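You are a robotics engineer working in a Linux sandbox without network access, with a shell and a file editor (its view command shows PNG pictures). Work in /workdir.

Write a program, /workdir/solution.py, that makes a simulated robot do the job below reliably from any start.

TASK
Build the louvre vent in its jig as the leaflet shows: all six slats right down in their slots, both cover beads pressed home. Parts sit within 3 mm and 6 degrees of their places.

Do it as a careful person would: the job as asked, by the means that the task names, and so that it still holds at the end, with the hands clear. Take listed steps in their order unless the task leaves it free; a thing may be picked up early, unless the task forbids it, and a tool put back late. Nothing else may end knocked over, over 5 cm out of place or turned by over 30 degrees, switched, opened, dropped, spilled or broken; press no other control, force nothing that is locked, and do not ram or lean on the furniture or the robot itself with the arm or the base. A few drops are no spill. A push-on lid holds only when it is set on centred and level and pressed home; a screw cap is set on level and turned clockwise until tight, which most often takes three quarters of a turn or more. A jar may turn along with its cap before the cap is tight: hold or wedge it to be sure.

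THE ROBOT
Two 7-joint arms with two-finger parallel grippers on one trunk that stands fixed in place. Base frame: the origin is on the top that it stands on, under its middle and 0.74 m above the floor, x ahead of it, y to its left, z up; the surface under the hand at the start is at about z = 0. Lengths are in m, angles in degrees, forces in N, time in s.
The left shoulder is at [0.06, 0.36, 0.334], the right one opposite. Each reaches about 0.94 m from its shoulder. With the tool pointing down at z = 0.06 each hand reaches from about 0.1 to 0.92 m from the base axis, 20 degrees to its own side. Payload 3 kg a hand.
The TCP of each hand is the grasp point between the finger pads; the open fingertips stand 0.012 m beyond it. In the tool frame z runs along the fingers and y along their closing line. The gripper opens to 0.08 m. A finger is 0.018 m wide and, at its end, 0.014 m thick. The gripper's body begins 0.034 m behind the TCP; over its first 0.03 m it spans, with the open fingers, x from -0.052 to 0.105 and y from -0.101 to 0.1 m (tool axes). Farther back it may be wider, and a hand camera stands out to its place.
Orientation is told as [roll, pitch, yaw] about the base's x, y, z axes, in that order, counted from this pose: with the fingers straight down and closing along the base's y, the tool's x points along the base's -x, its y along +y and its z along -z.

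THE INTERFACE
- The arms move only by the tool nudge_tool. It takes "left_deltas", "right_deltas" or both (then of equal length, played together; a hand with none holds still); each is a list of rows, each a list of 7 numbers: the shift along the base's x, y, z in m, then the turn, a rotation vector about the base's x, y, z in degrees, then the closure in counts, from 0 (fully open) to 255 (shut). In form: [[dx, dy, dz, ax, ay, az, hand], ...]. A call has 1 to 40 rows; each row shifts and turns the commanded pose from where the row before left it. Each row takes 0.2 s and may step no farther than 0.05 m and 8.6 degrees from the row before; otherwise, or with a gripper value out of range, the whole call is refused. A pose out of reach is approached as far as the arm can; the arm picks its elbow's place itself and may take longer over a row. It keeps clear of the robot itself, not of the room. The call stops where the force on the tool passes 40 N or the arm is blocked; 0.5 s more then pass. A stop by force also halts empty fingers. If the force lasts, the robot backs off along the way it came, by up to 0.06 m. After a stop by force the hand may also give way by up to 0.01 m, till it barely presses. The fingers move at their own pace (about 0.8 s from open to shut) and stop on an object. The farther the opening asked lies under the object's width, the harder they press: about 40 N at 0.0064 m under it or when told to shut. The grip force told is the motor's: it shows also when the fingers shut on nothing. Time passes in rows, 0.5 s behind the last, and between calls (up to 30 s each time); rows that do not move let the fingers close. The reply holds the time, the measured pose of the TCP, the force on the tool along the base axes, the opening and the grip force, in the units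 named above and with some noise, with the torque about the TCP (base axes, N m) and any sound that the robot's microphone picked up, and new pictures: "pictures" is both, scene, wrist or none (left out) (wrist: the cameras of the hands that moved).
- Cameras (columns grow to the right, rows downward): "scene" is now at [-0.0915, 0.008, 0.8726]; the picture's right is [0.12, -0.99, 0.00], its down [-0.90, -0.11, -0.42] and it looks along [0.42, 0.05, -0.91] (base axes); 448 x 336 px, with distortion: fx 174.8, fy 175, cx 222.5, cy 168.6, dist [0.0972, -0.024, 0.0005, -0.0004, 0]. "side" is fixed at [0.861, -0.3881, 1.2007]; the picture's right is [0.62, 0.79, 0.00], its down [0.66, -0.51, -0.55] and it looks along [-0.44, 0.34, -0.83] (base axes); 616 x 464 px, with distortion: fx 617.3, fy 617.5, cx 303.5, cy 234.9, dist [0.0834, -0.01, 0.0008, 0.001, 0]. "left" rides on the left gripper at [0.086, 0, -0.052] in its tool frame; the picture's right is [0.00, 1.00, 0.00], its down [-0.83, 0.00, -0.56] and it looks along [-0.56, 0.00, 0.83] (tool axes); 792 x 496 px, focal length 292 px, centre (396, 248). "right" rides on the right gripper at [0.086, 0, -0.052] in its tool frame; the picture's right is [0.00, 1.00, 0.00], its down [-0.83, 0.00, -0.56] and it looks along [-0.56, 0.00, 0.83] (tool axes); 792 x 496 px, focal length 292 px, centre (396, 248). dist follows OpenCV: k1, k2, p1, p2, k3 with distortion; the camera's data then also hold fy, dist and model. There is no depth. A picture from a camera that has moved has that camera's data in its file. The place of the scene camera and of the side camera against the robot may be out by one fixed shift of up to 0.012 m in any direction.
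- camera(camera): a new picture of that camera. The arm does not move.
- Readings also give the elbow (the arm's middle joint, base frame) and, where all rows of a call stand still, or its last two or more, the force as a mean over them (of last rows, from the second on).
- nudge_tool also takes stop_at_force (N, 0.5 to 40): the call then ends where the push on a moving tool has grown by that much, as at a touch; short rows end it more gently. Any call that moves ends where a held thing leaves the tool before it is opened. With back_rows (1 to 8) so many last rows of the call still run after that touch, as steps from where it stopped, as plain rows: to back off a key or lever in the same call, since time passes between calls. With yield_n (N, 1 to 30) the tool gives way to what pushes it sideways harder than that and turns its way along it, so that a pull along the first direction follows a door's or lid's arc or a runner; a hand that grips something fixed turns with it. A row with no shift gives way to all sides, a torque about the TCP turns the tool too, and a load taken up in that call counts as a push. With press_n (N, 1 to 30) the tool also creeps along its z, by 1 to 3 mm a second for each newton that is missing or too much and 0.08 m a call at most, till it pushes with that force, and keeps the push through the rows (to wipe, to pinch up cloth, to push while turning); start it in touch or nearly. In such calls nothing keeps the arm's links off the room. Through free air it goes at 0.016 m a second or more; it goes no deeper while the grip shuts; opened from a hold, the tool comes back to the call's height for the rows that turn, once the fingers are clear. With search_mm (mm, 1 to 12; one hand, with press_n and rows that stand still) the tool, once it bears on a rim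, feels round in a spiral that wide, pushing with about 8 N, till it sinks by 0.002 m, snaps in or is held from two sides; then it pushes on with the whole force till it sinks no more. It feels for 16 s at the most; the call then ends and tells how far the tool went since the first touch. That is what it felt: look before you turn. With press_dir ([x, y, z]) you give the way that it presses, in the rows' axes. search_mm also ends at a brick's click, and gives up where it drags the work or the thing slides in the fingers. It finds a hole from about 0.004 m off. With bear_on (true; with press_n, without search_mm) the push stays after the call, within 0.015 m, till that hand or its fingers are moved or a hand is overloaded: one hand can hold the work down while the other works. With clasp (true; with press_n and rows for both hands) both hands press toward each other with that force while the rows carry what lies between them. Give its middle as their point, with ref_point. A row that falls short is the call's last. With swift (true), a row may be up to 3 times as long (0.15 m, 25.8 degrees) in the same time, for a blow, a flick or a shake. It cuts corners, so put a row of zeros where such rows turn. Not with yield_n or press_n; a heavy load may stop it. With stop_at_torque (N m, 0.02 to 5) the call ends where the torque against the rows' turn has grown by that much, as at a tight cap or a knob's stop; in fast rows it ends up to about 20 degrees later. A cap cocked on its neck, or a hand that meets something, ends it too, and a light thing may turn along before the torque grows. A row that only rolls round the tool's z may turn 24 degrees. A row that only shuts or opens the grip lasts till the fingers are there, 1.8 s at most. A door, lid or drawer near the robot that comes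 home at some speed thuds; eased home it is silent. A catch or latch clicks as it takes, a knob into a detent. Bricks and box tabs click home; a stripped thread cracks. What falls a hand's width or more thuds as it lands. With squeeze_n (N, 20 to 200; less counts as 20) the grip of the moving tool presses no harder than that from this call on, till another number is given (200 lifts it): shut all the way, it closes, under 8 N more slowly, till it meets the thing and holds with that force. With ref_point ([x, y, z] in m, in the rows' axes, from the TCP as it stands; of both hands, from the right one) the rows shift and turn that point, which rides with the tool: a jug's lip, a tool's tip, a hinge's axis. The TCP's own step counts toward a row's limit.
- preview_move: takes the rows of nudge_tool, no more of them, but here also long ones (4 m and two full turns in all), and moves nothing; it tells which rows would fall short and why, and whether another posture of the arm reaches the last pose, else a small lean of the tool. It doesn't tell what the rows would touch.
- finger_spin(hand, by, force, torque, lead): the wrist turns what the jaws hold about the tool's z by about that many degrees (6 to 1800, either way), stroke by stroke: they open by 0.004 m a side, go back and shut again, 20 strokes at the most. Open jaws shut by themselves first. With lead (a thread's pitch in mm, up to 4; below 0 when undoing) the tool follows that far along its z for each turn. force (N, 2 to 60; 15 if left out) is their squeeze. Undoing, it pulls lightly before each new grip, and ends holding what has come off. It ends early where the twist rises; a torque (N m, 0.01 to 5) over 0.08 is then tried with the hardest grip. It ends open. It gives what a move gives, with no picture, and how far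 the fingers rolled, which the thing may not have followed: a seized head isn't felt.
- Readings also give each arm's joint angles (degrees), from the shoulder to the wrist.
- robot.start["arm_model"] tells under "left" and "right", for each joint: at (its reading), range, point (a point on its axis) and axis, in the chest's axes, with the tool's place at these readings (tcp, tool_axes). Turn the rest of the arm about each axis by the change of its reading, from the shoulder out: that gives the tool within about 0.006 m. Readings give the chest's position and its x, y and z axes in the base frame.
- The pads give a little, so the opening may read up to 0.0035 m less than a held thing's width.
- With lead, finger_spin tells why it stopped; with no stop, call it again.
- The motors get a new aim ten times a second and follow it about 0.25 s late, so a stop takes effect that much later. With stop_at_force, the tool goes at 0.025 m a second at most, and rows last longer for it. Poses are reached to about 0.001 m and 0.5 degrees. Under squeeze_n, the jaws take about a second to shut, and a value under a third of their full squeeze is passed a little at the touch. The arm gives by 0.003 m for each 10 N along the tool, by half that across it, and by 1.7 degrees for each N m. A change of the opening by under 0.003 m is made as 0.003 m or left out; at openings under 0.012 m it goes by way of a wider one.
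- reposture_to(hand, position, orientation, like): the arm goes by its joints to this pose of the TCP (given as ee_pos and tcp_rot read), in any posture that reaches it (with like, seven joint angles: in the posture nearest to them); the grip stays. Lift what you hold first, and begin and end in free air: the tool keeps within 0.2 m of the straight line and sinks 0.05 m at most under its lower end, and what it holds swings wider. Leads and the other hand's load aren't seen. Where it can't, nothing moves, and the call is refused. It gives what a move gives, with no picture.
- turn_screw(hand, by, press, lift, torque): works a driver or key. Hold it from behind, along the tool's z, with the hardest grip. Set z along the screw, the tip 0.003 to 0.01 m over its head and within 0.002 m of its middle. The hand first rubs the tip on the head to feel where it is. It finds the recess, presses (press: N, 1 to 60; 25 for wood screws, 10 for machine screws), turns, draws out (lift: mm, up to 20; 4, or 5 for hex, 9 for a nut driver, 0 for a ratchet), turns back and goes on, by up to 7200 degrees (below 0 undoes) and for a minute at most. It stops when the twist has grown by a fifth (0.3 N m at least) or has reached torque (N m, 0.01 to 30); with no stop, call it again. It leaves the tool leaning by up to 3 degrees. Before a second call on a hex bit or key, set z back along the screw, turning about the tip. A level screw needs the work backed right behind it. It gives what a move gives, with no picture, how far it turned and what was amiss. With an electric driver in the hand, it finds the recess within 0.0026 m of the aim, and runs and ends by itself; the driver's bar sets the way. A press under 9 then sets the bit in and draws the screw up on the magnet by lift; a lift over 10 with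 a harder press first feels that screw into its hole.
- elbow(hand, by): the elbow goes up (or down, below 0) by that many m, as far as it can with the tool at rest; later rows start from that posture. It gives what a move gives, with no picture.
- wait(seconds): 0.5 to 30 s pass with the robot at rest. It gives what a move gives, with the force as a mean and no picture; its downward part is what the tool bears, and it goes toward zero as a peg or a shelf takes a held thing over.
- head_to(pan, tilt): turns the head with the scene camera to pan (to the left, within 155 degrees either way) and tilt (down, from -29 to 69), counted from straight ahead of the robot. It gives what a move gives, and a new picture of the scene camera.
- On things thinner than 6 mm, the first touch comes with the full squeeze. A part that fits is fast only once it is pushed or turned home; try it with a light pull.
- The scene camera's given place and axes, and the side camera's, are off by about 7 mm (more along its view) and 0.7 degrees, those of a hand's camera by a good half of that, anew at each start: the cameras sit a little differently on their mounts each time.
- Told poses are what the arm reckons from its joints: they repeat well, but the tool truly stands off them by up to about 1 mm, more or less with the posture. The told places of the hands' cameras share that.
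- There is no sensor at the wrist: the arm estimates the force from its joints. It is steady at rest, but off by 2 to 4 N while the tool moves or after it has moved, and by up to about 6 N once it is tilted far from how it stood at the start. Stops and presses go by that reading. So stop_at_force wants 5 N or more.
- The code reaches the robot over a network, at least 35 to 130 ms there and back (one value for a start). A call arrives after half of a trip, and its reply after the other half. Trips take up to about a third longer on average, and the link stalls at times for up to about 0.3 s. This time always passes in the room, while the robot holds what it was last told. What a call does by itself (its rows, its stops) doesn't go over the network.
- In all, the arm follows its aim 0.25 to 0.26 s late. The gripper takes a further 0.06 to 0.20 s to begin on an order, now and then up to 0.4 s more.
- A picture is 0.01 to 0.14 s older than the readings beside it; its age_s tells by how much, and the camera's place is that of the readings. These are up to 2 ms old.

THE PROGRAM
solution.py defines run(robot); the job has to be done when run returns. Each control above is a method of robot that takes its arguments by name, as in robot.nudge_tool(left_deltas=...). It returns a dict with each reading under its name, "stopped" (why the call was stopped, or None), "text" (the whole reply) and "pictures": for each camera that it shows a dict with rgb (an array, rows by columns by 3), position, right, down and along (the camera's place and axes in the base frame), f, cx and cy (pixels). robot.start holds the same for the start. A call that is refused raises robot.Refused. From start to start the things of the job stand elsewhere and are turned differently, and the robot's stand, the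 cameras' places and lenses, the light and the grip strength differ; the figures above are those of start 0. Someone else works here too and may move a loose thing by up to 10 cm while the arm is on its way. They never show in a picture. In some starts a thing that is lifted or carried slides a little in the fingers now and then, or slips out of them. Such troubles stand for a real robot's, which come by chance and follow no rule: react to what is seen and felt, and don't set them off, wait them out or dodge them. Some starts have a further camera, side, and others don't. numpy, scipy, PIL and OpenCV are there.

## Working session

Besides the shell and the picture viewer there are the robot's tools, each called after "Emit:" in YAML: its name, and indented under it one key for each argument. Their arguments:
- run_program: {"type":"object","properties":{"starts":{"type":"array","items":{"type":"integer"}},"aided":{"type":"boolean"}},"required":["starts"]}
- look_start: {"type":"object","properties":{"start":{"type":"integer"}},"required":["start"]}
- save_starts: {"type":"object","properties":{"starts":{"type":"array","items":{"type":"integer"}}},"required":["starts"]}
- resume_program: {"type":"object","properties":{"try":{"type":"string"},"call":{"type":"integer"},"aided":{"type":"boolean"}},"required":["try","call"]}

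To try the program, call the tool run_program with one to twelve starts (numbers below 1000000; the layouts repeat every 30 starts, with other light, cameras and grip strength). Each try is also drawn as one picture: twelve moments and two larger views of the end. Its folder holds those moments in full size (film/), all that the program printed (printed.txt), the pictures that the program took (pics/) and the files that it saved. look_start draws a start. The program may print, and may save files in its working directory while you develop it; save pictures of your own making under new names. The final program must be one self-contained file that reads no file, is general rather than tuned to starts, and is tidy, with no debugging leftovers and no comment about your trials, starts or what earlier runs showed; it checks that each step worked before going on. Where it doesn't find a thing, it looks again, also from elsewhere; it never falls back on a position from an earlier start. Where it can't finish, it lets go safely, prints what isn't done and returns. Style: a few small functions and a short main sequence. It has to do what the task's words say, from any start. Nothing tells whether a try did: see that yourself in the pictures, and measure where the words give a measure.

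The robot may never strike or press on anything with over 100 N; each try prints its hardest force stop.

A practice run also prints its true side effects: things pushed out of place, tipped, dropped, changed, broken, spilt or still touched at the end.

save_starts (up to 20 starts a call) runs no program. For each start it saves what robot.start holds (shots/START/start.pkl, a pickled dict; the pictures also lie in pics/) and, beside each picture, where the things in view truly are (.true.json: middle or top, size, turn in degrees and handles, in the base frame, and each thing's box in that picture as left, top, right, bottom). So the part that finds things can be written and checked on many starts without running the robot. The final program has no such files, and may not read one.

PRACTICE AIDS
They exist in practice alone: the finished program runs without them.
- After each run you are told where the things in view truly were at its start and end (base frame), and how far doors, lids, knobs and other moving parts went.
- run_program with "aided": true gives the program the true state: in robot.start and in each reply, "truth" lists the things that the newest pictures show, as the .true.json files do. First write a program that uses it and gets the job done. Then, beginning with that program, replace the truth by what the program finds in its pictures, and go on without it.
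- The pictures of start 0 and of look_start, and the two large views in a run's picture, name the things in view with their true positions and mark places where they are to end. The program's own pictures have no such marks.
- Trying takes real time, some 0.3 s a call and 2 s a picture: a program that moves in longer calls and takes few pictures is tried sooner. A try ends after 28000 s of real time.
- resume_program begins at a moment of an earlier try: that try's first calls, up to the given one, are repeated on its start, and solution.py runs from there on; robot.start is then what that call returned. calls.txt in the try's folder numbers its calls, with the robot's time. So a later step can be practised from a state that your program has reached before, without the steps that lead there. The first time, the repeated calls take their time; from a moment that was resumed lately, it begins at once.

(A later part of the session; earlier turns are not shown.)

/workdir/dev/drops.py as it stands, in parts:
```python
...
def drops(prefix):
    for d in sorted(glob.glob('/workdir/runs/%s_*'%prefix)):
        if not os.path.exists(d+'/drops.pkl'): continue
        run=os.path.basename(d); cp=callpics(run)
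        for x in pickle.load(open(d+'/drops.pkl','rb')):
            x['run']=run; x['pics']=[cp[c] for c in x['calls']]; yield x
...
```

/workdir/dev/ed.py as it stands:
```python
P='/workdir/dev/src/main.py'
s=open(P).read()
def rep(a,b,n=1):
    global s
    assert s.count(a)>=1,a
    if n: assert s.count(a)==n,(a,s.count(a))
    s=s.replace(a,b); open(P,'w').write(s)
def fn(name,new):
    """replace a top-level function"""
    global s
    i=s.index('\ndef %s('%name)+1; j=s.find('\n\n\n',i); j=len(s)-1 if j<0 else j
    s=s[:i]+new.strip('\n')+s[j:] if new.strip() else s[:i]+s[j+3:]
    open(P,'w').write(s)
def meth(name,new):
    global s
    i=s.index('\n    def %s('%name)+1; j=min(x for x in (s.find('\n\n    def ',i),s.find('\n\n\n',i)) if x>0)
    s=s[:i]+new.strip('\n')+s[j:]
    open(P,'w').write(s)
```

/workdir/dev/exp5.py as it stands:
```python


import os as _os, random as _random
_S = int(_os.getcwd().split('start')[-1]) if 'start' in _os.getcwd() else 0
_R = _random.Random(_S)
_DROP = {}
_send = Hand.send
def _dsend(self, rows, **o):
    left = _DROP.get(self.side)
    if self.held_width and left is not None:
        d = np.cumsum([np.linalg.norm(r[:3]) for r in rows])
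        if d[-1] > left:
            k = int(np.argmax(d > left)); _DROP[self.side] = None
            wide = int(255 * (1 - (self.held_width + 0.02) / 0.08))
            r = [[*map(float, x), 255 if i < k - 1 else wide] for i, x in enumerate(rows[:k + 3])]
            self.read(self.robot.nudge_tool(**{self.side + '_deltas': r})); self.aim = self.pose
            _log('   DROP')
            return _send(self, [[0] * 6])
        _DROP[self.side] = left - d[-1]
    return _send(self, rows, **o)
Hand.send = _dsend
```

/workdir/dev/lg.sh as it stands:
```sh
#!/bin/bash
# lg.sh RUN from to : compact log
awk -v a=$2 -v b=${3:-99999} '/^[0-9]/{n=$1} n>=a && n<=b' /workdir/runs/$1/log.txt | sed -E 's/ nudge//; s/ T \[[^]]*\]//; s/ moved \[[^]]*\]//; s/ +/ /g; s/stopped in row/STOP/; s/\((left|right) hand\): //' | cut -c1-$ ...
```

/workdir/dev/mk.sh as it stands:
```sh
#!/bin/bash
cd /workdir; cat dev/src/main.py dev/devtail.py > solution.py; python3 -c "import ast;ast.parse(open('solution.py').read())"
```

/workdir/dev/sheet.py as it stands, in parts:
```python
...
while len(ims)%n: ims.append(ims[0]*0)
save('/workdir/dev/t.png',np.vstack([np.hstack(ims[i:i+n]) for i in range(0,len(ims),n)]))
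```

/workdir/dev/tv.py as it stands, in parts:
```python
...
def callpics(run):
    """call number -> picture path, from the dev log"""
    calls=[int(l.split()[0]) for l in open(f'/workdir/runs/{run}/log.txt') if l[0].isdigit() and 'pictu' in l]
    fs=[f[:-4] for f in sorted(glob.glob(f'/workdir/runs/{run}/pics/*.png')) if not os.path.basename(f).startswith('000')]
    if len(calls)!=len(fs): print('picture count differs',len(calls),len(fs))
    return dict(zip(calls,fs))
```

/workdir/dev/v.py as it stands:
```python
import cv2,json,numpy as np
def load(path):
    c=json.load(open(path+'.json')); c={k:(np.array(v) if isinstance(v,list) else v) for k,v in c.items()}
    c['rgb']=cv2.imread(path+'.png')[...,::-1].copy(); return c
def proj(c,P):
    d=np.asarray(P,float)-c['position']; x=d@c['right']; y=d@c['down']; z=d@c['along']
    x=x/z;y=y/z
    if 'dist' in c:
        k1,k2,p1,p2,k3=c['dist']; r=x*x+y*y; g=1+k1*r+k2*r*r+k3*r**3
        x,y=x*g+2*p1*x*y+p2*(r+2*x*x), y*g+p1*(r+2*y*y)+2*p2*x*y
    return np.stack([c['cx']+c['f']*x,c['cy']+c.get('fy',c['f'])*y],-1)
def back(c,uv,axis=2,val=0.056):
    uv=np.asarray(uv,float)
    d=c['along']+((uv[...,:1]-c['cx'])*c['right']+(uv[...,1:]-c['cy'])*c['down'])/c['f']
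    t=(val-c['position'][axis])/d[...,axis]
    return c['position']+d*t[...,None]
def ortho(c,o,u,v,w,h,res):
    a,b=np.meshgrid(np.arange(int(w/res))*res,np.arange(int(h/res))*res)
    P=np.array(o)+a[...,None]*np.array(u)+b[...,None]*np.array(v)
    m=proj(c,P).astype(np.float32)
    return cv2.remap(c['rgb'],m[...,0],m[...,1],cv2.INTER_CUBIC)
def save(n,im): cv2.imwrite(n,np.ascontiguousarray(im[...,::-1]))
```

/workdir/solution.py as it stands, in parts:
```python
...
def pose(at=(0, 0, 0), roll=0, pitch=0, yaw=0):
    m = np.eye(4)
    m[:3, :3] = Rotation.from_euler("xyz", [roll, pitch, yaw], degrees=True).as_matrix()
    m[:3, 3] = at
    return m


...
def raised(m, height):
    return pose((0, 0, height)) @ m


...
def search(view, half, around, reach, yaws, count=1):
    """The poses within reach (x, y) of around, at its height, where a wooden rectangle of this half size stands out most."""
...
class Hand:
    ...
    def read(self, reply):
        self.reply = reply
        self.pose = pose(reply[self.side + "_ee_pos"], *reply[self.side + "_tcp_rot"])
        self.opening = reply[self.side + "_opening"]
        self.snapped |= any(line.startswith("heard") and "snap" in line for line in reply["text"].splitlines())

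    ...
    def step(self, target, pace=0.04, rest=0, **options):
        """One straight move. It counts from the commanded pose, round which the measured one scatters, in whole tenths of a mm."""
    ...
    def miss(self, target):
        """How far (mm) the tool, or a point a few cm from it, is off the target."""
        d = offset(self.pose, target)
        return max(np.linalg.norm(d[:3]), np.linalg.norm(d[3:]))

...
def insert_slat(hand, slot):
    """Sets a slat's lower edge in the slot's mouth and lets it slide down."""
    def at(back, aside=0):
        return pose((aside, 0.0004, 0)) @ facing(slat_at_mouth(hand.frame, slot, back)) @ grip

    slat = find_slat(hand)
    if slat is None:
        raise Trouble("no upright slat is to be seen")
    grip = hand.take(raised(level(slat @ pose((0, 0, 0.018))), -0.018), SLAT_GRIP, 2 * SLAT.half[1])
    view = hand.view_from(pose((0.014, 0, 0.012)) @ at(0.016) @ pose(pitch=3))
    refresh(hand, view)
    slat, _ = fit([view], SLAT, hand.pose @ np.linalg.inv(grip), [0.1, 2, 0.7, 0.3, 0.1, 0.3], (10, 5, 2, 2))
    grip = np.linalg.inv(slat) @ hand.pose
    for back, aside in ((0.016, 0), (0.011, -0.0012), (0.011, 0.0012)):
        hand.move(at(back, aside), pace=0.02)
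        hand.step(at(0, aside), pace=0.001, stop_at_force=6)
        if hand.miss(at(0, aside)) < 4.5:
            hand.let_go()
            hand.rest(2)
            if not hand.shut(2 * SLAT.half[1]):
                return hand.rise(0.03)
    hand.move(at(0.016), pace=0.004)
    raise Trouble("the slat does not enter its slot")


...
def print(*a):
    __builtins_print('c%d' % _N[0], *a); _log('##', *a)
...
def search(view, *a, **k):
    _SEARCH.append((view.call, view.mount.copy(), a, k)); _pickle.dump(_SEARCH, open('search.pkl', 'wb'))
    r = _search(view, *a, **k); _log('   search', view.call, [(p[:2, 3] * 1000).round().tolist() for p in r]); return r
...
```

Emit:
resume_program:
  try: "022_start140"
  call: 44
  aided: true

```text
start 140: the program ran to its end; ended at 550 s after 125 calls; force stops 0; side effects: none; picture: runs/025_start140/film.png
truly, at the start (base frame, m): louvre slat middle [0.36, 0.315, 0.043], turned -90.0 degrees; louvre slat middle [0.36, 0.365, 0.043], turned -90.0 degrees; louvre slat middle [0.36, 0.415, 0.043], turned -90.0 degrees; louvre slat middle [0.36, -0.075, 0.043], turned -90.0 degrees; louvre slat middle [0.36, -0.125, 0.043], turned -90.0 degrees; louvre slat middle [0.36, -0.175, 0.043], turned -90.0 degrees; cover bead middle [0.36, -0.25, 0.033], turned 0.0 degrees; cover bead middle [0.36, 0.49, 0.033], turned 0.0 degrees; louvre vent leaflet middle [0.625, 0.147, 0.133], turned -89.0 degrees; louvre frame middle [0.36, 0.12, 0.038], turned -90.0 degrees; louvre vent kit board middle [0.36, 0.12, 0.018], turned -90.0 degrees
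truly, at the end (base frame, m): louvre slat middle [0.361, 0.315, 0.043], turned -90.0 degrees; louvre slat middle [0.36, 0.365, 0.043], turned -90.0 degrees; louvre slat middle [0.36, 0.415, 0.043], turned -90.0 degrees; louvre slat middle [0.362, -0.075, 0.043], turned -90.0 degrees; louvre slat middle [0.36, -0.125, 0.043], turned -90.0 degrees; louvre slat middle [0.36, -0.175, 0.043], turned -90.0 degrees; cover bead middle [0.36, -0.25, 0.033], turned 0.0 degrees; cover bead middle [0.36, 0.49, 0.033], turned 0.0 degrees; blue buffing cloth middle [0.351, 0.655, 0.018], its own corners [[0.242, 0.626, 0.001], [0.35, 0.652, 0.001], [0.471, 0.722, 0.001], [0.374, 0.591, 0.001]], 26% lying open; louvre vent leaflet middle [0.625, 0.147, 0.133], turned -89.0 degrees; louvre frame middle [0.36, 0.12, 0.038], turned -90.0 degrees
```

```bash
cd /workdir; dev/lg.sh 025_start140 20 75 | grep -v 'survey\|fit frame'
```

```text
20 l t162 n1 g255 [422.2 259.7 210.5] [-0.1, 21.0, 0.0] F [0.0, -0.8, -0.2] op0.0 [ 10 -7 3 144 6 64 10] 
21 l t164 n4 g255 [399.5 272.1 79.7] [0.0, 10.2, 0.1] F [-0.9, 0.2, 0.3] op0.0 [ 10 5 4 158 5 27 10] 
22 l t169 n23 g255 stop_ [399. 272.2 34.2] [0.0, 10.2, 0.1] F [0.7, -0.9, 1.3] op0.0 [ 10 14 4 157 5 19 10] 
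23 l t170 n6 g255 [399. 272.4 93.7] [0.1, 10.1, 0.1] F [1.2, -0.2, -1.3] op0.0 [ 10 2 4 159 5 29 10] 
24 l t172 n7 g255 pictu [476.2 350.6 210.6] [-0.1, 20.9, -0.2] F [-0.4, -1.4, -0.5] op0.0 [ 4 -1 -2 136 0 66 1] 
25 l t174 n6 g255 pictu [476.1 190.6 210.4] [0.1, 20.9, 0.0] F [0.2, 0.7, 2.9] op0.0 [ 13 4 7 130 7 66 16] 
26 l t176 n5 g255 pictu [475.9 270.8 210.4] [0.0, 20.9, 0.0] F [-0.6, -2.1, -0.4] op0.0 [ 8 1 3 134 4 66 8] 
 fit slat [24, 25, 26] sup 0.75 at [435. 171.7 59. ] [-41.9 -1.2 -90.2] ERR [ 124. -106.3 36. ] true yaw -1.0 tilt 90 
27 l t196 n5 g255 pictu [422.7 339.7 210.8] [0.1, 20.9, 0.0] F [0.3, -1.0, 1.0] op0.0 [ 4 -9 -1 146 1 64 2] 
28 l t198 n6 g255 pictu [422.7 179.4 210.7] [0.0, 20.9, 0.0] F [0.4, -0.7, 0.7] op0.0 [ 14 -3 9 139 10 64 17] 
29 l t200 n5 g255 pictu [422.8 259.9 210.1] [0.0, 20.9, 0.0] F [0.3, -2.9, 1.2] op0.0 [ 9 -7 4 144 6 64 10] 
 fit slat [27, 28, 29] sup 0.82 at [311.4 277.9 22.5] [-0.1 0.6 1.2] ERR [ 0.4 -0.1 -0.5] true yaw -1.0 tilt 90 
30 l t221 n1 g255 [422.8 259.8 210.1] [0.1, 20.9, 0.0] F [0.1, -2.9, 1.0] op0.0 [ 9 -7 4 144 6 64 10] 
31 l t222 n5 g255 [346.2 279.3 70.5] [-0.1, 10.0, 1.4] F [0.7, -0.7, 0.6] op0.0 [ 10 1 6 167 8 22 10] 
32 l t226 n18 g255 stop_ [346.5 278.3 40.4] [0.0, 10.1, 1.4] F [-0.3, -0.6, 0.6] op0.0 [ 10 9 6 166 8 15 9] STOP 18 TOUCH
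33 l t234 n36 g255 press,press [455.7 277.8 39.7] [0.0, 10.1, 1.3] F [-3.4, -1.4, 6.9] op0.0 [ 9 18 2 147 4 25 9] 
34 l t236 n7 g255 [455.3 278.4 97.6] [0.0, 10.1, 1.4] F [-0.2, -1.9, -1.1] op0.0 [ 9 8 2 149 4 33 10] 
35 l t237 n1 g255 [456.7 278.5 100.1] [0.0, 10.1, 1.4] F [0.2, -1.4, 0.3] op0.0 [ 9 7 2 149 4 34 10] 
36 l t239 n6 g255 pictu [475.7 358. 210.5] [0.1, 21.0, -0.3] F [0.6, -0.3, 0.2] op0.0 [ 4 -1 -3 136 0 66 0] 
37 l t241 n7 g255 pictu [476.8 197.4 210.4] [0.1, 21.0, -0.4] F [1.2, 0.1, 0.2] op0.0 [ 13 4 6 131 7 66 15] 
38 l t242 n5 g255 pictu [476.4 277.8 210.3] [0.1, 20.8, 0.0] F [-0.1, -2.0, 0.6] op0.0 [ 8 1 2 135 4 65 8] 
 fit slat [36, 37, 38] sup 0.57 at [397.4 277.1 24.6] [-16.3 -3.1 0.4] ERR [0.4 1.1 1.6] true yaw -179.0 tilt 90 
39 l t265 n1 g255 [476.4 277.7 210.2] [0.1, 20.8, 0.0] F [-0.2, -2.1, 0.7] op0.0 [ 8 1 2 135 4 65 8] 
40 l t267 n4 g255 [431.8 278.4 73.7] [-0.3, 10.2, 0.1] F [1.9, -1.0, 1.4] op0.0 [ 9 9 3 153 4 28 8] 
41 l t271 n20 g255 stop_ [433.1 278.3 40. ] [-0.3, 10.1, 0.1] F [-0.5, -0.5, 3.0] op0.0 [ 9 16 3 151 4 23 8] STOP 20 TOUCH
42 l t273 n8 g255 press,press [456. 278.1 39.7] [-0.1, 9.9, 0.2] F [-4.2, -0.8, 9.2] op0.0 [ 9 18 2 147 3 24 8] 
43 l t275 n7 g255 [455. 278.3 97.2] [-0.2, 10.0, 0.2] F [0.9, 0.0, 0.4] op0.0 [ 9 8 2 149 3 33 8] 
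44 l t276 n1 g255 [457.3 278.3 100.1] [-0.2, 10.0, 0.2] F [1.2, -1.1, 0.4] op0.0 [ 9 8 2 148 3 34 8] 
45 l t278 n6 g255 pictu [476.3 356.6 211.1] [0.4, 20.8, 0.3] F [-0.8, -2.1, 0.5] op0.0 [ 3 -1 -3 136 0 66 1] 
46 l t280 n6 g255 pictu [477.1 196.8 210.4] [0.1, 20.9, 0.2] F [1.8, -0.8, 0.5] op0.0 [ 12 4 7 131 7 66 15] 
47 l t281 n5 g255 pictu [476.4 277.2 210.9] [0.0, 20.8, 0.2] F [1.5, -1.5, 2.5] op0.0 [ 8 0 2 135 4 66 8] 
 fit slat [45, 46, 47] sup 0.80 at [417.4 275.9 22.4] [ 5.7 -1.8 1.6] ERR [ 0.4 -0.1 -0.6] true yaw -179.0 tilt 90 
48 l t305 n6 g63 [464.8 277.6 72.9] [0.0, 10.0, 1.4] F [1.1, -0.4, 1.1] op59.8 [ 8 13 3 147 3 30 10] 
49 l t307 n10 g63 stop_ [464.4 277. 34.2] [0.0, 10.0, 1.4] F [0.7, -0.4, 5.1] op59.8 [ 8 20 3 146 3 24 10] 
50 l t309 n1 g255 [464.8 276.6 34.2] [0.1, 9.9, 1.4] F [1.1, -1.2, 5.6] op38.8 [ 8 20 3 146 3 24 10] 
51 l t311 n7 g255 [464. 277.1 97.9] [0.1, 10.0, 1.4] F [1.2, -1.1, -0.1] op38.8 [ 8 9 3 147 3 34 10] 
52 l t314 n8 g255 [478.9 7.9 175.1] [-51.0, 7.5, -9.0] F [0.2, -0.8, -0.6] op38.8 [ 6 16 23 131 71 47 -34] 
53 r t316 n9 g0 [ 383.1 -114.7 284.4] [44.8, 0.3, -0.3] F [1.2, -1.1, -1.5] op80.1 [ 10 -28 16 159 70 51 -23] 
54 r t318 n5 g172 [383.6 -43.6 213.7] [44.8, -0.2, 0.2] F [0.6, -0.4, -0.4] op26.2 [ 16 -10 23 153 86 37 -35] 
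55 r t321 n13 g172 stop_ [383.7 -8. 178.3] [44.8, -0.2, 0.2] F [0.0, -1.2, -0.3] op26.2 [ 18 0 26 148 94 30 -42] 
56 r t322 n1 g255 [383.6 -8.4 178. ] [44.2, 0.1, 0.1] F [1.2, -0.9, -0.2] op5.9 [ 18 0 26 148 94 30 -41] 
57 l t324 n1 g83 [478.7 8.2 176.2] [-51.2, 7.4, -8.9] F [-0.2, -0.5, 0.5] op53.9 [ 6 15 24 131 71 47 -34] 
58 l t326 n6 g83 [499.5 83.6 238.5] [-51.1, 7.4, -8.9] F [-0.5, -0.6, -0.5] op53.9 [ 0 5 18 133 63 59 -30] 
59 l t327 n3 g83 [499.4 83.4 330.7] [-51.0, 7.4, -8.8] F [0.0, 0.4, -0.9] op53.9 [ 0 -4 17 130 59 67 -20] 
60 l t330 n10 g83 [419.5 440. 340.2] [-0.2, 17.0, -0.1] F [1.0, -2.0, 0.1] op53.9 [-18 -21 6 137 -1 81 -12] 
61 r t332 n9 g255 [313.8 315.5 119.7] [0.0, 0.1, -0.1] F [-0.6, -0.6, -2.3] op5.3 [72 45 -4 84 4 52 68] 
62 r t334 n5 g255 [313.7 315.4 73.9] [0.1, 0.2, -0.1] F [-0.7, 0.6, -1.2] op5.3 [72 49 -3 83 4 48 68] 
63 r t337 n11 g255 stop_ [313.7 315.4 55.8] [0.1, 0.2, -0.1] F [-1.2, -0.5, 0.4] op5.3 [72 51 -3 82 4 46 68] STOP 11 TOUCH
64 r t338 n1 g190 [313.7 315.4 55.7] [0.1, 0.2, -0.1] F [-1.0, -0.4, 0.2] op20.3 [72 51 -3 82 4 46 68] 
65 r t340 n7 g190 [313.6 315.1 120.7] [0.1, 0.2, -0.1] F [-1.5, -0.5, -1.3] op20.3 [72 45 -3 84 3 52 68] 
66 r t342 n6 g190 [313.6 314.8 272.1] [0.1, 0.2, -0.1] F [-1.5, 0.9, -1.5] op20.3 [72 34 -3 78 2 68 68] right hand out of reach, approached as far as the arm can: row 5 (row 5: the arm would
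67 r t348 n20 g190 [ 420.3 -439.4 339.9] [-0.2, 16.8, 0.0] F [-1.9, 0.8, -0.6] op20.3 [ 56 -42 -56 135 -30 90 18] 
68 l t350 n7 g83 pictu [422.2 369.5 181. ] [-0.1, 20.9, -0.1] F [0.0, -0.7, 1.2] op53.9 [-13 -6 12 147 1 59 -2] 
 search 68 [[360.0, 317.0], [360.0, 413.0], [360.0, 365.0]]
69 l t351 n4 g83 pictu [421.4 316.5 156.5] [-0.1, 20.9, -0.1] F [-0.1, 0.8, 0.0] op53.9 [ -9 -2 15 148 3 55 3] 
 search 69 [[361.0, 314.0]]
 fit slat [69] sup 1.00 at [361.3 315.3 42.9] [-0. 0. -0.2] ERR [ 0.3 0.3 -0.1] true yaw -90.0 tilt 0 
FOUND [[ 1. 0. 0. 0.36]
 [-0. 1. 0. 0.32]
 [-0. -0. 1. 0.04]
 [ 0. 0. 0. 1. ]]
70 l t353 n5 g83 [420.9 316.1 330.1] [-0.1, 20.8, -0.1] F [0.1, -0.9, 1.1] op53.9 [ -8 -19 13 136 6 83 1] 
71 l t354 n4 g83 [419.9 440. 339.8] [0.0, 17.4, -0.2] F [1.6, -2.8, 1.8] op53.9 [-15 -21 4 137 -2 81 -11] 
72 r t359 n15 g190 pictu [421.1 60.7 210.1] [-0.2, 20.7, -0.1] F [-0.5, 0.2, -0.8] op20.3 [ 88 25 -48 111 33 72 25] 
73 r t361 n7 g190 pictu [421.8 -99.5 210.2] [-0.2, 20.7, -0.1] F [-1.5, 1.7, -0.6] op20.3 [ 90 4 -59 133 16 64 22] 
74 r t362 n4 g190 pictu [421.4 -19.4 210.2] [0.2, 21.1, 0.0] F [0.7, -0.3, -1.2] op20.3 [ 91 16 -54 123 27 68 21] 
 fit slat [72, 73, 74] sup 0.97 at [363.1 -30.8 31.5] [32.3 0.1 -0. ] ERR [0.1 0.2 0.5] true yaw -90.0 tilt 63 
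75 r t384 n1 g255 [421.3 -19.4 210.2] [0.2, 21.1, 0.0] F [0.7, -0.3, -1.3] op0.0 [ 91 16 -54 123 27 68 21] 
```

View /workdir/runs/025_start140/film.png

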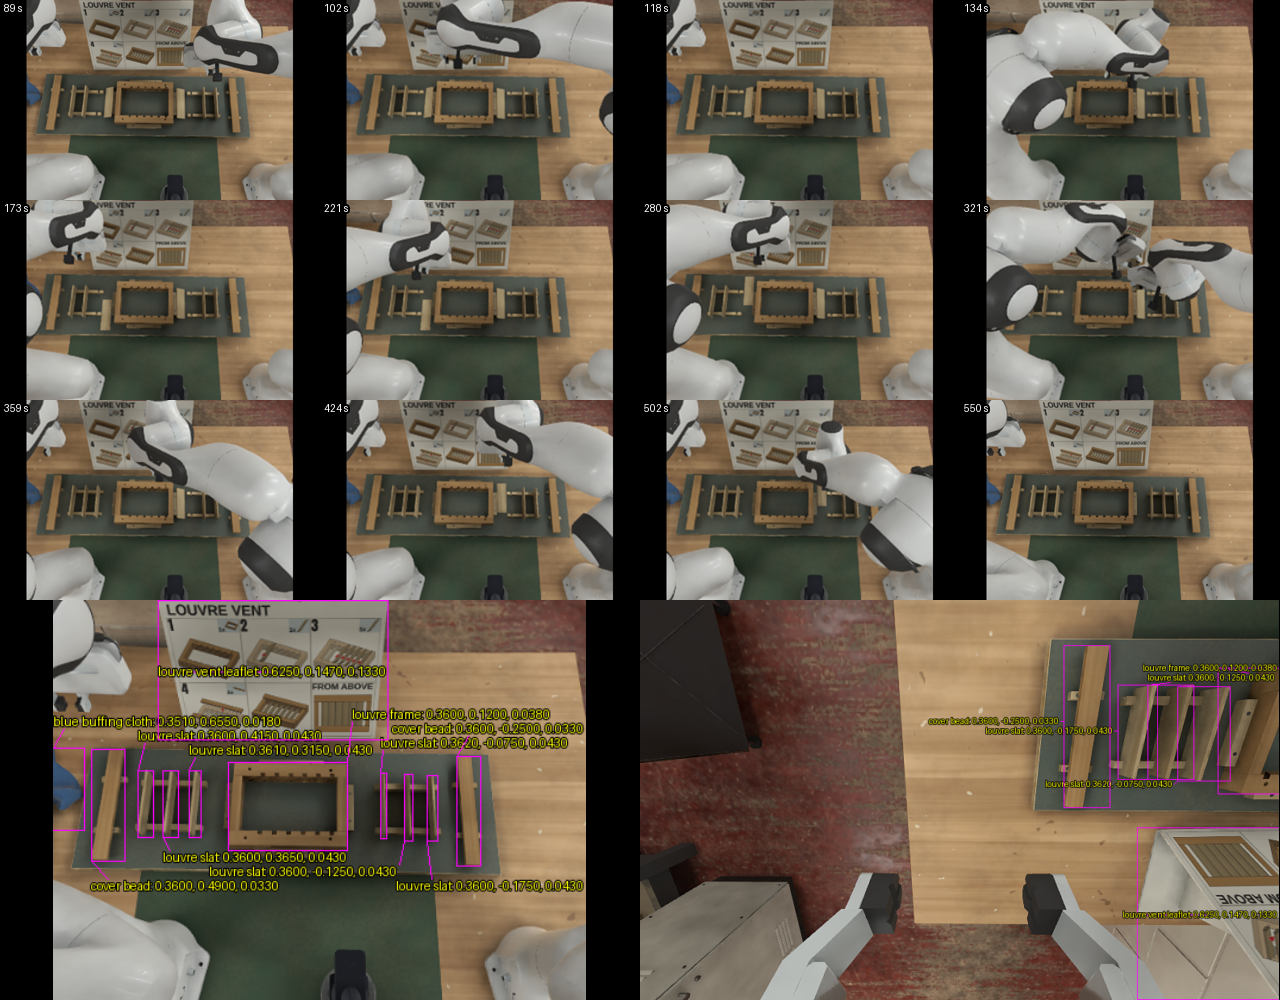

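```bash
cd /workdir/dev; python3 - <<'EOF'
import ed
ed.meth('park','''
    def park(self):
        """Goes up and out to its own side, and back to the posture of the start if the elbow has wandered."""
        home = pose((0.42, 0.44 * self.sign, 0.34), pitch=17)
        if self.miss(home) > 10:
            self.step(raised(self.pose, max(0, 0.27 - self.pose[2, 3])))
            self.step(home)
            joints, first = (reply[self.side + "_joint angles"] for reply in (self.reply, self.robot.start))
            if abs(joints[2] - first[2]) > 40:
                with contextlib.suppress(self.robot.Refused):
                    self.read(self.robot.reposture_to(hand=self.side, position=home[:3, 3].tolist(), orientation=[0, 17, 0], like=list(first)))
                    self.aim = self.pose
''')
EOF
cat > exp9.py <<'EOF'


_PLAN = {}
def _plan():
    k = _R.randrange(6); _PLAN['slat', k] = 0.03 + _R.uniform(0.0, 0.165 + 0.06 * (k % 3))
    for rail in (1, -1): _PLAN['bead', rail] = _R.uniform(0.02, 0.5)
_plan()
_ins, _pb = insert_slat, place_bead
def insert_slat(hand, slot):
    _DROP[hand.side] = _PLAN.pop(('slat', slot), None)
    try: return _ins(hand, slot)
    finally: _DROP[hand.side] = None
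def place_bead(hand, rail):
    _DROP[hand.side] = _PLAN.pop(('bead', rail), None)
    try: return _pb(hand, rail)
    finally: _DROP[hand.side] = None
EOF
cat > summ.py <<'EOF'
"""summ.py RUNPREFIX: one line per start"""
import sys,glob,re
for d in sorted(glob.glob('/workdir/runs/%s_*'%sys.argv[1])):
    L=open(d+'/log.txt').read().split('\n'); out=[]; last='0'; prev=None
    for i,l in enumerate(L):
        if l[:1].isdigit(): last=l.split()[0]
        if l.startswith('##'):
            t=l[3:].replace('the ','').replace(' is to be seen','').replace('part slipped out of fingers','slip')
            out.append('@'+last if t==prev else '['+t+' @'+last+']'); prev=t
        if 'DROP' in l: out.append('DROP')
        m=re.match(r'(\d+) . nudge \S+ n(\d+) g255 stop_ .*?(stopped in row (\d+))?( \(\w+ hand\): .*)?$',l)
        if m and re.search(r'op[45]\.',l) and m.group(4) and int(m.group(4))<int(m.group(2))-3: out.append('%s/%s'%(m.group(4) or '-',m.group(2)))
        if 'SLOT' in l and 'None' not in l: out.append('p'+l.split()[3]); prev=None
        if 'searc' in l and l[0].isdigit(): out.append('SEARCH')
        if 'press,press ' in l: out.append('drag')
        if ' repos ' in l: out.append('repos')
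        if 'snap' in l and l[0].isdigit(): out.append('snap')
        if 'passed its limit' in l: out.append('LIMIT@'+last)
        if 'out of reach' in l: out.append('reach@'+last)
        if 'Traceback' in l: out.append('CRASH')
    print(d.split('/')[-1][-3:],' '.join(out))
EOF
./mk.sh; cat exp5.py exp9.py >> ../solution.py
```

```text
(no output)
```

Emit:
run_program:
  starts: [152,153,157,158,163,164,178,179]
  aided: true

```text
start 152: the program ran to its end; ended at 547 s after 278 calls; force stops 0; side effects: none; picture: runs/026_start152/film.png
truly, at the start (base frame, m): louvre slat middle [0.31, 0.215, 0.043], turned -90.0 degrees; louvre slat middle [0.31, 0.265, 0.043], turned -90.0 degrees; louvre slat middle [0.31, 0.315, 0.043], turned -90.0 degrees; louvre slat middle [0.31, -0.175, 0.043], turned -90.0 degrees; louvre slat middle [0.31, -0.225, 0.043], turned -90.0 degrees; louvre slat middle [0.31, -0.275, 0.043], turned -90.0 degrees; cover bead middle [0.31, -0.35, 0.033], turned 0.0 degrees; cover bead middle [0.31, 0.39, 0.033], turned 0.0 degrees; louvre vent leaflet middle [0.576, -0.082, 0.133], turned -90.0 degrees
truly, at the end (base frame, m): louvre slat middle [0.31, 0.094, 0.039], turned -90.0 degrees; louvre slat middle [0.311, 0.065, 0.039], turned -90.0 degrees; louvre slat middle [0.31, 0.036, 0.039], turned -90.0 degrees; louvre slat middle [0.31, 0.007, 0.039], turned -90.0 degrees; louvre slat middle [0.311, -0.022, 0.039], turned -90.0 degrees; louvre slat middle [0.311, -0.051, 0.039], turned -90.0 degrees; cover bead middle [0.313, -0.39, 0.029], turned 2.0 degrees; cover bead middle [0.384, 0.021, 0.057], turned -90.0 degrees; blue buffing cloth middle [0.301, 0.555, 0.018], its own corners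 [[0.192, 0.526, 0.001], [0.3, 0.552, 0.001], [0.421, 0.622, 0.001], [0.324, 0.491, 0.001]], 26% lying open
c63 fit_slat: the slat does not enter its slot
c105 fit_slat: the part slipped out of the fingers
c173 place_bead: the part slipped out of the fingers
c208 place_bead: the part slipped out of the fingers
c220 place_bead: the fingers did not close on the part
c233 place_bead: no loose bead is to be seen
c246 place_bead: no loose bead is to be seen
c259 place_bead: no loose bead is to be seen
c272 place_bead: no loose bead is to be seen
c276 Not done: placing the near bead, pressing the near bead

start 153: the program ran to its end; ended at 476 s after 240 calls; force stops 0; side effects: none; picture: runs/026_start153/film.png
truly, at the start (base frame, m): louvre slat middle [0.36, 0.265, 0.043], turned -90.0 degrees; louvre slat middle [0.36, 0.315, 0.043], turned -90.0 degrees; louvre slat middle [0.36, 0.365, 0.043], turned -90.0 degrees; louvre slat middle [0.36, -0.125, 0.043], turned -90.0 degrees; louvre slat middle [0.36, -0.175, 0.043], turned -90.0 degrees; louvre slat middle [0.36, -0.225, 0.043], turned -90.0 degrees; cover bead middle [0.36, -0.3, 0.033], turned 0.0 degrees; cover bead middle [0.36, 0.44, 0.033], turned 0.0 degrees; louvre vent leaflet middle [0.643, 0.039, 0.133], turned -91.0 degrees; louvre frame middle [0.36, 0.07, 0.038], turned -90.0 degrees; louvre vent kit board middle [0.36, 0.07, 0.018], turned -90.0 degrees
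truly, at the end (base frame, m): louvre slat middle [0.36, 0.144, 0.039], turned -90.0 degrees; louvre slat middle [0.36, 0.115, 0.039], turned -90.0 degrees; louvre slat middle [0.36, 0.086, 0.039], turned -90.0 degrees; louvre slat middle [0.36, 0.057, 0.039], turned -90.0 degrees; louvre slat middle [0.36, 0.028, 0.039], turned -90.0 degrees; louvre slat middle [0.36, -0.001, 0.039], turned -90.0 degrees; cover bead middle [0.36, -0.3, 0.033], turned 0.0 degrees; cover bead middle [0.361, 0.401, 0.036], turned 0.0 degrees; blue buffing cloth middle [0.351, 0.605, 0.018], its own corners [[0.242, 0.576, 0.001], [0.35, 0.602, 0.001], [0.471, 0.672, 0.001], [0.374, 0.541, 0.001]], 26% lying open
c73 fit_slat: the part slipped out of the fingers
c139 place_bead: the part slipped out of the fingers
c158 place_bead: no loose bead is to be seen
c177 place_bead: no loose bead is to be seen
c196 place_bead: no loose bead is to be seen
c215 place_bead: no loose bead is to be seen
c234 place_bead: no loose bead is to be seen
c238 Not done: placing the far bead, pressing the far bead, placing the near bead, pressing the near bead

start 157: the program ran to its end; ended at 387 s after 201 calls; force stops 0; side effects: none; picture: runs/026_start157/film.png
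truly, at the start (base frame, m): louvre slat middle [0.31, 0.315, 0.043], turned -90.0 degrees; louvre slat middle [0.31, 0.365, 0.043], turned -90.0 degrees; louvre slat middle [0.31, 0.415, 0.043], turned -90.0 degrees; louvre slat middle [0.31, -0.075, 0.043], turned -90.0 degrees; louvre slat middle [0.31, -0.125, 0.043], turned -90.0 degrees; louvre slat middle [0.31, -0.175, 0.043], turned -90.0 degrees; cover bead middle [0.31, -0.25, 0.033], turned 0.0 degrees; cover bead middle [0.31, 0.49, 0.033], turned 0.0 degrees; louvre vent leaflet middle [0.596, 0.053, 0.133], turned -90.0 degrees; louvre frame middle [0.31, 0.12, 0.038], turned -90.0 degrees; blue buffing cloth middle [0.301, 0.655, 0.018], its own corners [[0.192, 0.626, 0.001], [0.3, 0.652, 0.001], [0.421, 0.722, 0.001], [0.324, 0.591, 0.001]], 26% lying open; louvre vent kit board middle [0.31, 0.12, 0.018], turned -90.0 degrees
truly, at the end (base frame, m): louvre slat middle [0.31, 0.194, 0.039], turned -90.0 degrees; louvre slat middle [0.31, 0.165, 0.039], turned -90.0 degrees; louvre slat middle [0.31, 0.136, 0.039], turned -90.0 degrees; louvre slat middle [0.31, 0.107, 0.039], turned -90.0 degrees; louvre slat middle [0.31, 0.078, 0.039], turned -90.0 degrees; louvre slat middle [0.309, 0.049, 0.039], turned -90.0 degrees; cover bead middle [0.236, 0.121, 0.057], turned 90.0 degrees; cover bead middle [0.384, 0.12, 0.057], turned -90.0 degrees; blue buffing cloth middle [0.301, 0.655, 0.018], its own corners [[0.192, 0.626, 0.001], [0.3, 0.652, 0.001], [0.421, 0.722, 0.001], [0.324, 0.591, 0.001]], 26% lying open
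c89 fit_slat: the part slipped out of the fingers
c140 place_bead: the part slipped out of the fingers
c175 place_bead: the part slipped out of the fingers

start 158: the program ran to its end; ended at 494 s after 245 calls; force stops 0; side effects: none; picture: runs/026_start158/film.png
truly, at the start (base frame, m): louvre slat middle [0.31, 0.215, 0.043], turned -90.0 degrees; louvre slat middle [0.31, 0.265, 0.043], turned -90.0 degrees; louvre slat middle [0.31, 0.315, 0.043], turned -90.0 degrees; louvre slat middle [0.31, -0.175, 0.043], turned -90.0 degrees; louvre slat middle [0.31, -0.225, 0.043], turned -90.0 degrees; louvre slat middle [0.31, -0.275, 0.043], turned -90.0 degrees; cover bead middle [0.31, -0.35, 0.033], turned 0.0 degrees; cover bead middle [0.31, 0.39, 0.033], turned 0.0 degrees; louvre vent leaflet middle [0.583, -0.034, 0.133], turned -85.0 degrees; louvre frame middle [0.31, 0.02, 0.038], turned -90.0 degrees; louvre vent kit board middle [0.31, 0.02, 0.018], turned -90.0 degrees
truly, at the end (base frame, m): louvre slat middle [0.31, 0.094, 0.039], turned -90.0 degrees; louvre slat middle [0.31, 0.065, 0.039], turned -90.0 degrees; louvre slat middle [0.31, 0.036, 0.039], turned -90.0 degrees; louvre slat middle [0.31, 0.007, 0.039], turned -90.0 degrees; louvre slat middle [0.31, -0.022, 0.039], turned -90.0 degrees; louvre slat middle [0.31, -0.051, 0.039], turned -90.0 degrees; cover bead middle [0.262, -0.025, 0.057], turned 52.0 degrees; cover bead middle [0.384, 0.021, 0.057], turned -90.0 degrees; blue buffing cloth middle [0.301, 0.555, 0.018], its own corners [[0.192, 0.526, 0.001], [0.3, 0.552, 0.001], [0.421, 0.622, 0.001], [0.324, 0.491, 0.001]], 26% lying open
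c72 fit_slat: the part slipped out of the fingers
c138 place_bead: the part slipped out of the fingers
c174 place_bead: the part slipped out of the fingers
c187 place_bead: no loose bead is to be seen
c200 place_bead: no loose bead is to be seen
c213 place_bead: no loose bead is to be seen
c226 place_bead: no loose bead is to be seen
c239 place_bead: no loose bead is to be seen
c243 Not done: placing the near bead, pressing the near bead

start 163: the program ran to its end; ended at 622 s after 278 calls; force stops 1, the hardest at 75 N; side effects: none; picture: runs/026_start163/film.png
truly, at the start (base frame, m): louvre slat middle [0.36, 0.115, 0.043], turned -90.0 degrees; louvre slat middle [0.36, 0.165, 0.043], turned -90.0 degrees; louvre slat middle [0.36, 0.215, 0.043], turned -90.0 degrees; louvre slat middle [0.36, -0.275, 0.043], turned -90.0 degrees; louvre slat middle [0.36, -0.325, 0.043], turned -90.0 degrees; louvre slat middle [0.36, -0.375, 0.043], turned -90.0 degrees; cover bead middle [0.36, -0.45, 0.033], turned 0.0 degrees; cover bead middle [0.36, 0.29, 0.033], turned 0.0 degrees; louvre vent leaflet middle [0.64, -0.111, 0.133], turned -91.0 degrees; louvre frame middle [0.36, -0.08, 0.038], turned -90.0 degrees
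truly, at the end (base frame, m): louvre slat middle [0.361, -0.006, 0.039], turned -91.0 degrees; louvre slat middle [0.361, -0.035, 0.039], turned -91.0 degrees; louvre slat middle [0.36, -0.064, 0.039], turned -91.0 degrees; louvre slat middle [0.36, -0.093, 0.039], turned -91.0 degrees; louvre slat middle [0.359, -0.151, 0.039], turned -91.0 degrees; louvre slat middle [0.36, -0.122, 0.039], turned -91.0 degrees; cover bead middle [0.286, -0.079, 0.057], turned 89.0 degrees; cover bead middle [0.434, -0.08, 0.057], turned -91.0 degrees; blue buffing cloth middle [0.351, 0.455, 0.018], its own corners [[0.242, 0.426, 0.001], [0.35, 0.452, 0.001], [0.471, 0.522, 0.001], [0.374, 0.391, 0.001]], 26% lying open
c80 fit_slat: the slat does not enter its slot
c118 fit_slat: the part slipped out of the fingers
c150 fit_slat: no upright slat is to be seen
c215 place_bead: the part slipped out of the fingers
c252 place_bead: the part slipped out of the fingers

start 164: the program ran to its end; ended at 612 s after 287 calls; force stops 0; side effects: none; picture: runs/026_start164/film.png
truly, at the start (base frame, m): louvre slat middle [0.36, 0.315, 0.043], turned -90.0 degrees; louvre slat middle [0.36, 0.365, 0.043], turned -90.0 degrees; louvre slat middle [0.36, 0.415, 0.043], turned -90.0 degrees; louvre slat middle [0.36, -0.075, 0.043], turned -90.0 degrees; louvre slat middle [0.36, -0.125, 0.043], turned -90.0 degrees; louvre slat middle [0.36, -0.175, 0.043], turned -90.0 degrees; cover bead middle [0.36, -0.25, 0.033], turned 0.0 degrees; cover bead middle [0.36, 0.49, 0.033], turned 0.0 degrees; louvre vent leaflet middle [0.641, 0.068, 0.133], turned -93.0 degrees; louvre frame middle [0.36, 0.12, 0.038], turned -90.0 degrees; louvre vent kit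 board middle [0.36, 0.12, 0.018], turned -90.0 degrees
truly, at the end (base frame, m): louvre slat middle [0.36, 0.137, 0.039], turned -90.0 degrees; louvre slat middle [0.361, 0.195, 0.039], turned -90.0 degrees; louvre slat middle [0.36, 0.166, 0.039], turned -90.0 degrees; louvre slat middle [0.36, 0.108, 0.039], turned -90.0 degrees; louvre slat middle [0.36, 0.079, 0.039], turned -90.0 degrees; louvre slat middle [0.361, 0.05, 0.039], turned -90.0 degrees; cover bead middle [0.289, 0.123, 0.066], turned 90.0 degrees; cover bead middle [0.434, 0.121, 0.057], turned -90.0 degrees; blue buffing cloth middle [0.351, 0.655, 0.018], its own corners [[0.242, 0.626, 0.001], [0.35, 0.652, 0.001], [0.471, 0.722, 0.001], [0.374, 0.591, 0.001]], 26% lying open; louvre frame middle [0.36, 0.121, 0.038], turned -90.0 degrees
c27 fit_slat: the part slipped out of the fingers
c71 fit_slat: no upright slat is to be seen
c214 place_bead: the part slipped out of the fingers
c241 press_bead: the bead has not snapped home
c249 press_bead: the bead has not snapped home
c257 press_bead: the bead has not snapped home
c265 press_bead: the bead has not snapped home
c273 press_bead: the bead has not snapped home
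c281 press_bead: the bead has not snapped home
c285 Not done: pressing the near bead

start 178: the program ran to its end; ended at 537 s after 212 calls; force stops 0; side effects: none; picture: runs/026_start178/film.png
truly, at the start (base frame, m): louvre slat middle [0.31, 0.115, 0.043], turned -90.0 degrees; louvre slat middle [0.31, 0.165, 0.043], turned -90.0 degrees; louvre slat middle [0.31, 0.215, 0.043], turned -90.0 degrees; louvre slat middle [0.31, -0.275, 0.043], turned -90.0 degrees; louvre slat middle [0.31, -0.325, 0.043], turned -90.0 degrees; louvre slat middle [0.31, -0.375, 0.043], turned -90.0 degrees; cover bead middle [0.31, -0.45, 0.033], turned 0.0 degrees; cover bead middle [0.31, 0.29, 0.033], turned 0.0 degrees; louvre vent leaflet middle [0.571, -0.043, 0.133], turned -93.0 degrees; louvre frame middle [0.31, -0.08, 0.038], turned -90.0 degrees; louvre vent kit board middle [0.31, -0.08, 0.018], turned -90.0 degrees
truly, at the end (base frame, m): louvre slat middle [0.364, 0.076, 0.023], turned 130.0 degrees; louvre slat middle [0.31, -0.007, 0.039], turned -90.0 degrees; louvre slat middle [0.31, -0.036, 0.039], turned -90.0 degrees; louvre slat middle [0.31, -0.275, 0.043], turned -90.0 degrees; louvre slat middle [0.31, -0.325, 0.043], turned -90.0 degrees; louvre slat middle [0.31, -0.375, 0.043], turned -90.0 degrees; cover bead middle [0.31, -0.45, 0.033], turned 0.0 degrees; cover bead middle [0.31, 0.29, 0.033], turned 0.0 degrees; blue buffing cloth middle [0.301, 0.455, 0.018], its own corners [[0.192, 0.426, 0.001], [0.3, 0.452, 0.001], [0.421, 0.522, 0.001], [0.324, 0.391, 0.001]], 26% lying open
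c27 fit_slat: the part slipped out of the fingers
c75 fit_slat: no upright slat is to be seen
c106 recover_slat: the fingers did not close on the part
c113 fit_slat: no upright slat is to be seen
c126 recover_slat: the fingers did not close on the part
c133 fit_slat: no upright slat is to be seen
c146 recover_slat: the fingers did not close on the part
c153 fit_slat: no upright slat is to be seen
c166 recover_slat: the fingers did not close on the part
c173 fit_slat: no upright slat is to be seen
c186 recover_slat: the fingers did not close on the part
c193 fit_slat: no upright slat is to be seen
c206 recover_slat: the fingers did not close on the part
c210 Not done: slat 3, slat 4, slat 5, slat 6, placing the far bead, pressing the far bead, placing the near bead, pressing the near bead

start 179: the program ran to its end; ended at 408 s after 215 calls; force stops 0; side effects: none; picture: runs/026_start179/film.png
truly, at the start (base frame, m): louvre slat middle [0.36, 0.265, 0.043], turned -90.0 degrees; louvre slat middle [0.36, 0.315, 0.043], turned -90.0 degrees; louvre slat middle [0.36, 0.365, 0.043], turned -90.0 degrees; louvre slat middle [0.36, -0.125, 0.043], turned -90.0 degrees; louvre slat middle [0.36, -0.175, 0.043], turned -90.0 degrees; louvre slat middle [0.36, -0.225, 0.043], turned -90.0 degrees; cover bead middle [0.36, -0.3, 0.033], turned 0.0 degrees; cover bead middle [0.36, 0.44, 0.033], turned 0.0 degrees; louvre vent leaflet middle [0.642, 0.096, 0.133], turned -91.0 degrees; louvre frame middle [0.36, 0.07, 0.038], turned -90.0 degrees; louvre vent kit board middle [0.36, 0.07, 0.018], turned -90.0 degrees; blue buffing cloth middle [0.351, 0.605, 0.018], its own corners [[0.242, 0.576, 0.001], [0.35, 0.602, 0.001], [0.471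, 0.672, 0.001], [0.374, 0.541, 0.001]], 26% lying open
truly, at the end (base frame, m): louvre slat middle [0.361, 0.145, 0.039], turned -90.0 degrees; louvre slat middle [0.36, 0.116, 0.039], turned -90.0 degrees; louvre slat middle [0.36, 0.087, 0.039], turned -90.0 degrees; louvre slat middle [0.36, 0.058, 0.039], turned -90.0 degrees; louvre slat middle [0.36, 0.029, 0.039], turned -90.0 degrees; louvre slat middle [0.36, 0.0, 0.039], turned -90.0 degrees; cover bead middle [0.36, -0.3, 0.033], turned 0.0 degrees; cover bead middle [0.38, 0.41, 0.035], turned 0.0 degrees; blue buffing cloth middle [0.351, 0.605, 0.018], its own corners [[0.242, 0.576, 0.001], [0.35, 0.602, 0.001], [0.471, 0.672, 0.001], [0.374, 0.541, 0.001]], 26% lying open
c41 fit_slat: the part slipped out of the fingers
c143 place_bead: the fingers did not close on the part
c156 place_bead: the fingers did not close on the part
c169 place_bead: the left hand does not reach its aim
c182 place_bead: no loose bead is to be seen
c195 place_bead: no loose bead is to be seen
c208 place_bead: no loose bead is to be seen
c212 Not done: placing the far bead, pressing the far bead, placing the near bead, pressing the near bead
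```

```bash
cd /workdir/dev; python3 summ.py 026
```

```text
152 p0.0 p0.2 [fit_slat: slat does not enter its slot @63] 11/17 p-0.1 DROP [fit_slat: slip @105] p-0.1 p0.0 13/17 p0.4 DROP [place_bead: slip @173] snap DROP @208 [place_bead: fingers did not close on part @220] [place_bead: no loose bead @233] @246 @259 @272 [Not done: placing near bead, pressing near bead @276]
153 p-0.2 p-0.1 p-0.2 DROP [fit_slat: slip @73] p-0.0 p-0.0 p0.1 DROP [place_bead: slip @139] [place_bead: no loose bead @158] @177 @196 @215 @234 [Not done: placing far bead, pressing far bead, placing near bead, pressing near bead @238]
157 p-0.2 p-0.1 p0.2 p-0.1 DROP [fit_slat: slip @89] p-0.2 p-0.1 DROP [place_bead: slip @140] snap DROP @175 SEARCH snap
158 p-0.2 p-0.2 p-0.1 [fit_slat: slip @72] p-0.1 p-0.1 p0.1 DROP [place_bead: slip @138] snap DROP @174 [place_bead: no loose bead @187] @200 @213 @226 @239 [Not done: placing near bead, pressing near bead @243]
163 p-0.3 p-0.2 p-0.1 12/16 7/12 6/12 [fit_slat: slat does not enter its slot @80] p-0.2 DROP [fit_slat: slip @118] 12/16 p-0.3 [fit_slat: no upright slat @150] drag repos p-0.1 [place_bead: slip @215] snap DROP @252 SEARCH snap LIMIT@275
164 DROP [fit_slat: slip @27] p-0.1 12/17 p0.1 [fit_slat: no upright slat @71] drag drag p0.0 p0.2 p0.1 p0.5 snap DROP [place_bead: slip @214] [press_bead: bead has not snapped home @241] @249 @257 @265 @273 @281 [Not done: pressing near bead @285]
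178 DROP [fit_slat: slip @27] p-0.3 p10.7 p-0.2 [fit_slat: no upright slat @75] drag drag [recover_slat: fingers did not close on part @106] [fit_slat: no upright slat @113] [recover_slat: fingers did not close on part @126] [fit_slat: no upright slat @133] [recover_slat: fingers did not close on part @146] [fit_slat: no upright slat @153] [recover_slat: fingers did not close on part @166] [fit_slat: no upright slat @173] [recover_slat: fingers did not close on part @186] [fit_slat: no upright slat @193] [recover_slat: fingers did not close on part @206] [Not done: slat 3, slat 4, slat 5, slat 6, placing far bead, pressing far bead, placing near bead, pressing near bead @210]
179 p-0.2 DROP [fit_slat: slip @41] p-0.0 p-0.2 p-0.2 p18.8 p-0.1 p-0.0 [place_bead: fingers did not close on part @143] @156 reach@167 reach@168 reach@169 [place_bead: left hand does not reach its aim @169] [place_bead: no loose bead @182] @195 @208 [Not done: placing far bead, pressing far bead, placing near bead, pressing near bead @212] repos
```

```bash
cd /workdir/dev; cat > multi.py <<'EOF'
"""multi.py ncols scale x0 x1 y0 y1 RUN:call ... ; the first picture at or after the call"""
from tv import *
n=int(sys.argv[1]); sc=float(sys.argv[2]); x0,x1,y0,y1=map(int,sys.argv[3:7]); ims=[]
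for a in sys.argv[7:]:
    r,s,c=a.split(':'); cp=callpics('%s_start%s'%(r,s)); c=min(k for k in cp if k>=int(c))
    im=cv2.resize(load(cp[c])['rgb'][y0:y1,x0:x1],None,fx=sc,fy=sc,interpolation=cv2.INTER_AREA if sc<1 else cv2.INTER_CUBIC); cv2.putText(im,'%s:%d'%(s,c),(5,20),0,0.6,(255,255,0),2); ims.append(im)
while len(ims)%n: ims.append(ims[0]*0)
save('/workdir/dev/t.png',np.vstack([np.hstack(ims[i:i+n]) for i in range(0,len(ims),n)]))
EOF
python3 multi.py 4 1 196 596 20 340 026:152:174 026:152:209 026:152:221 026:153:140 026:157:141 026:157:176 026:158:139 026:158:179 026:163:216 026:163:253 026:164:215 026:178:116 026:179:133 026:179:144 026:179:157 026:179:170
```

```text
(no output)
```

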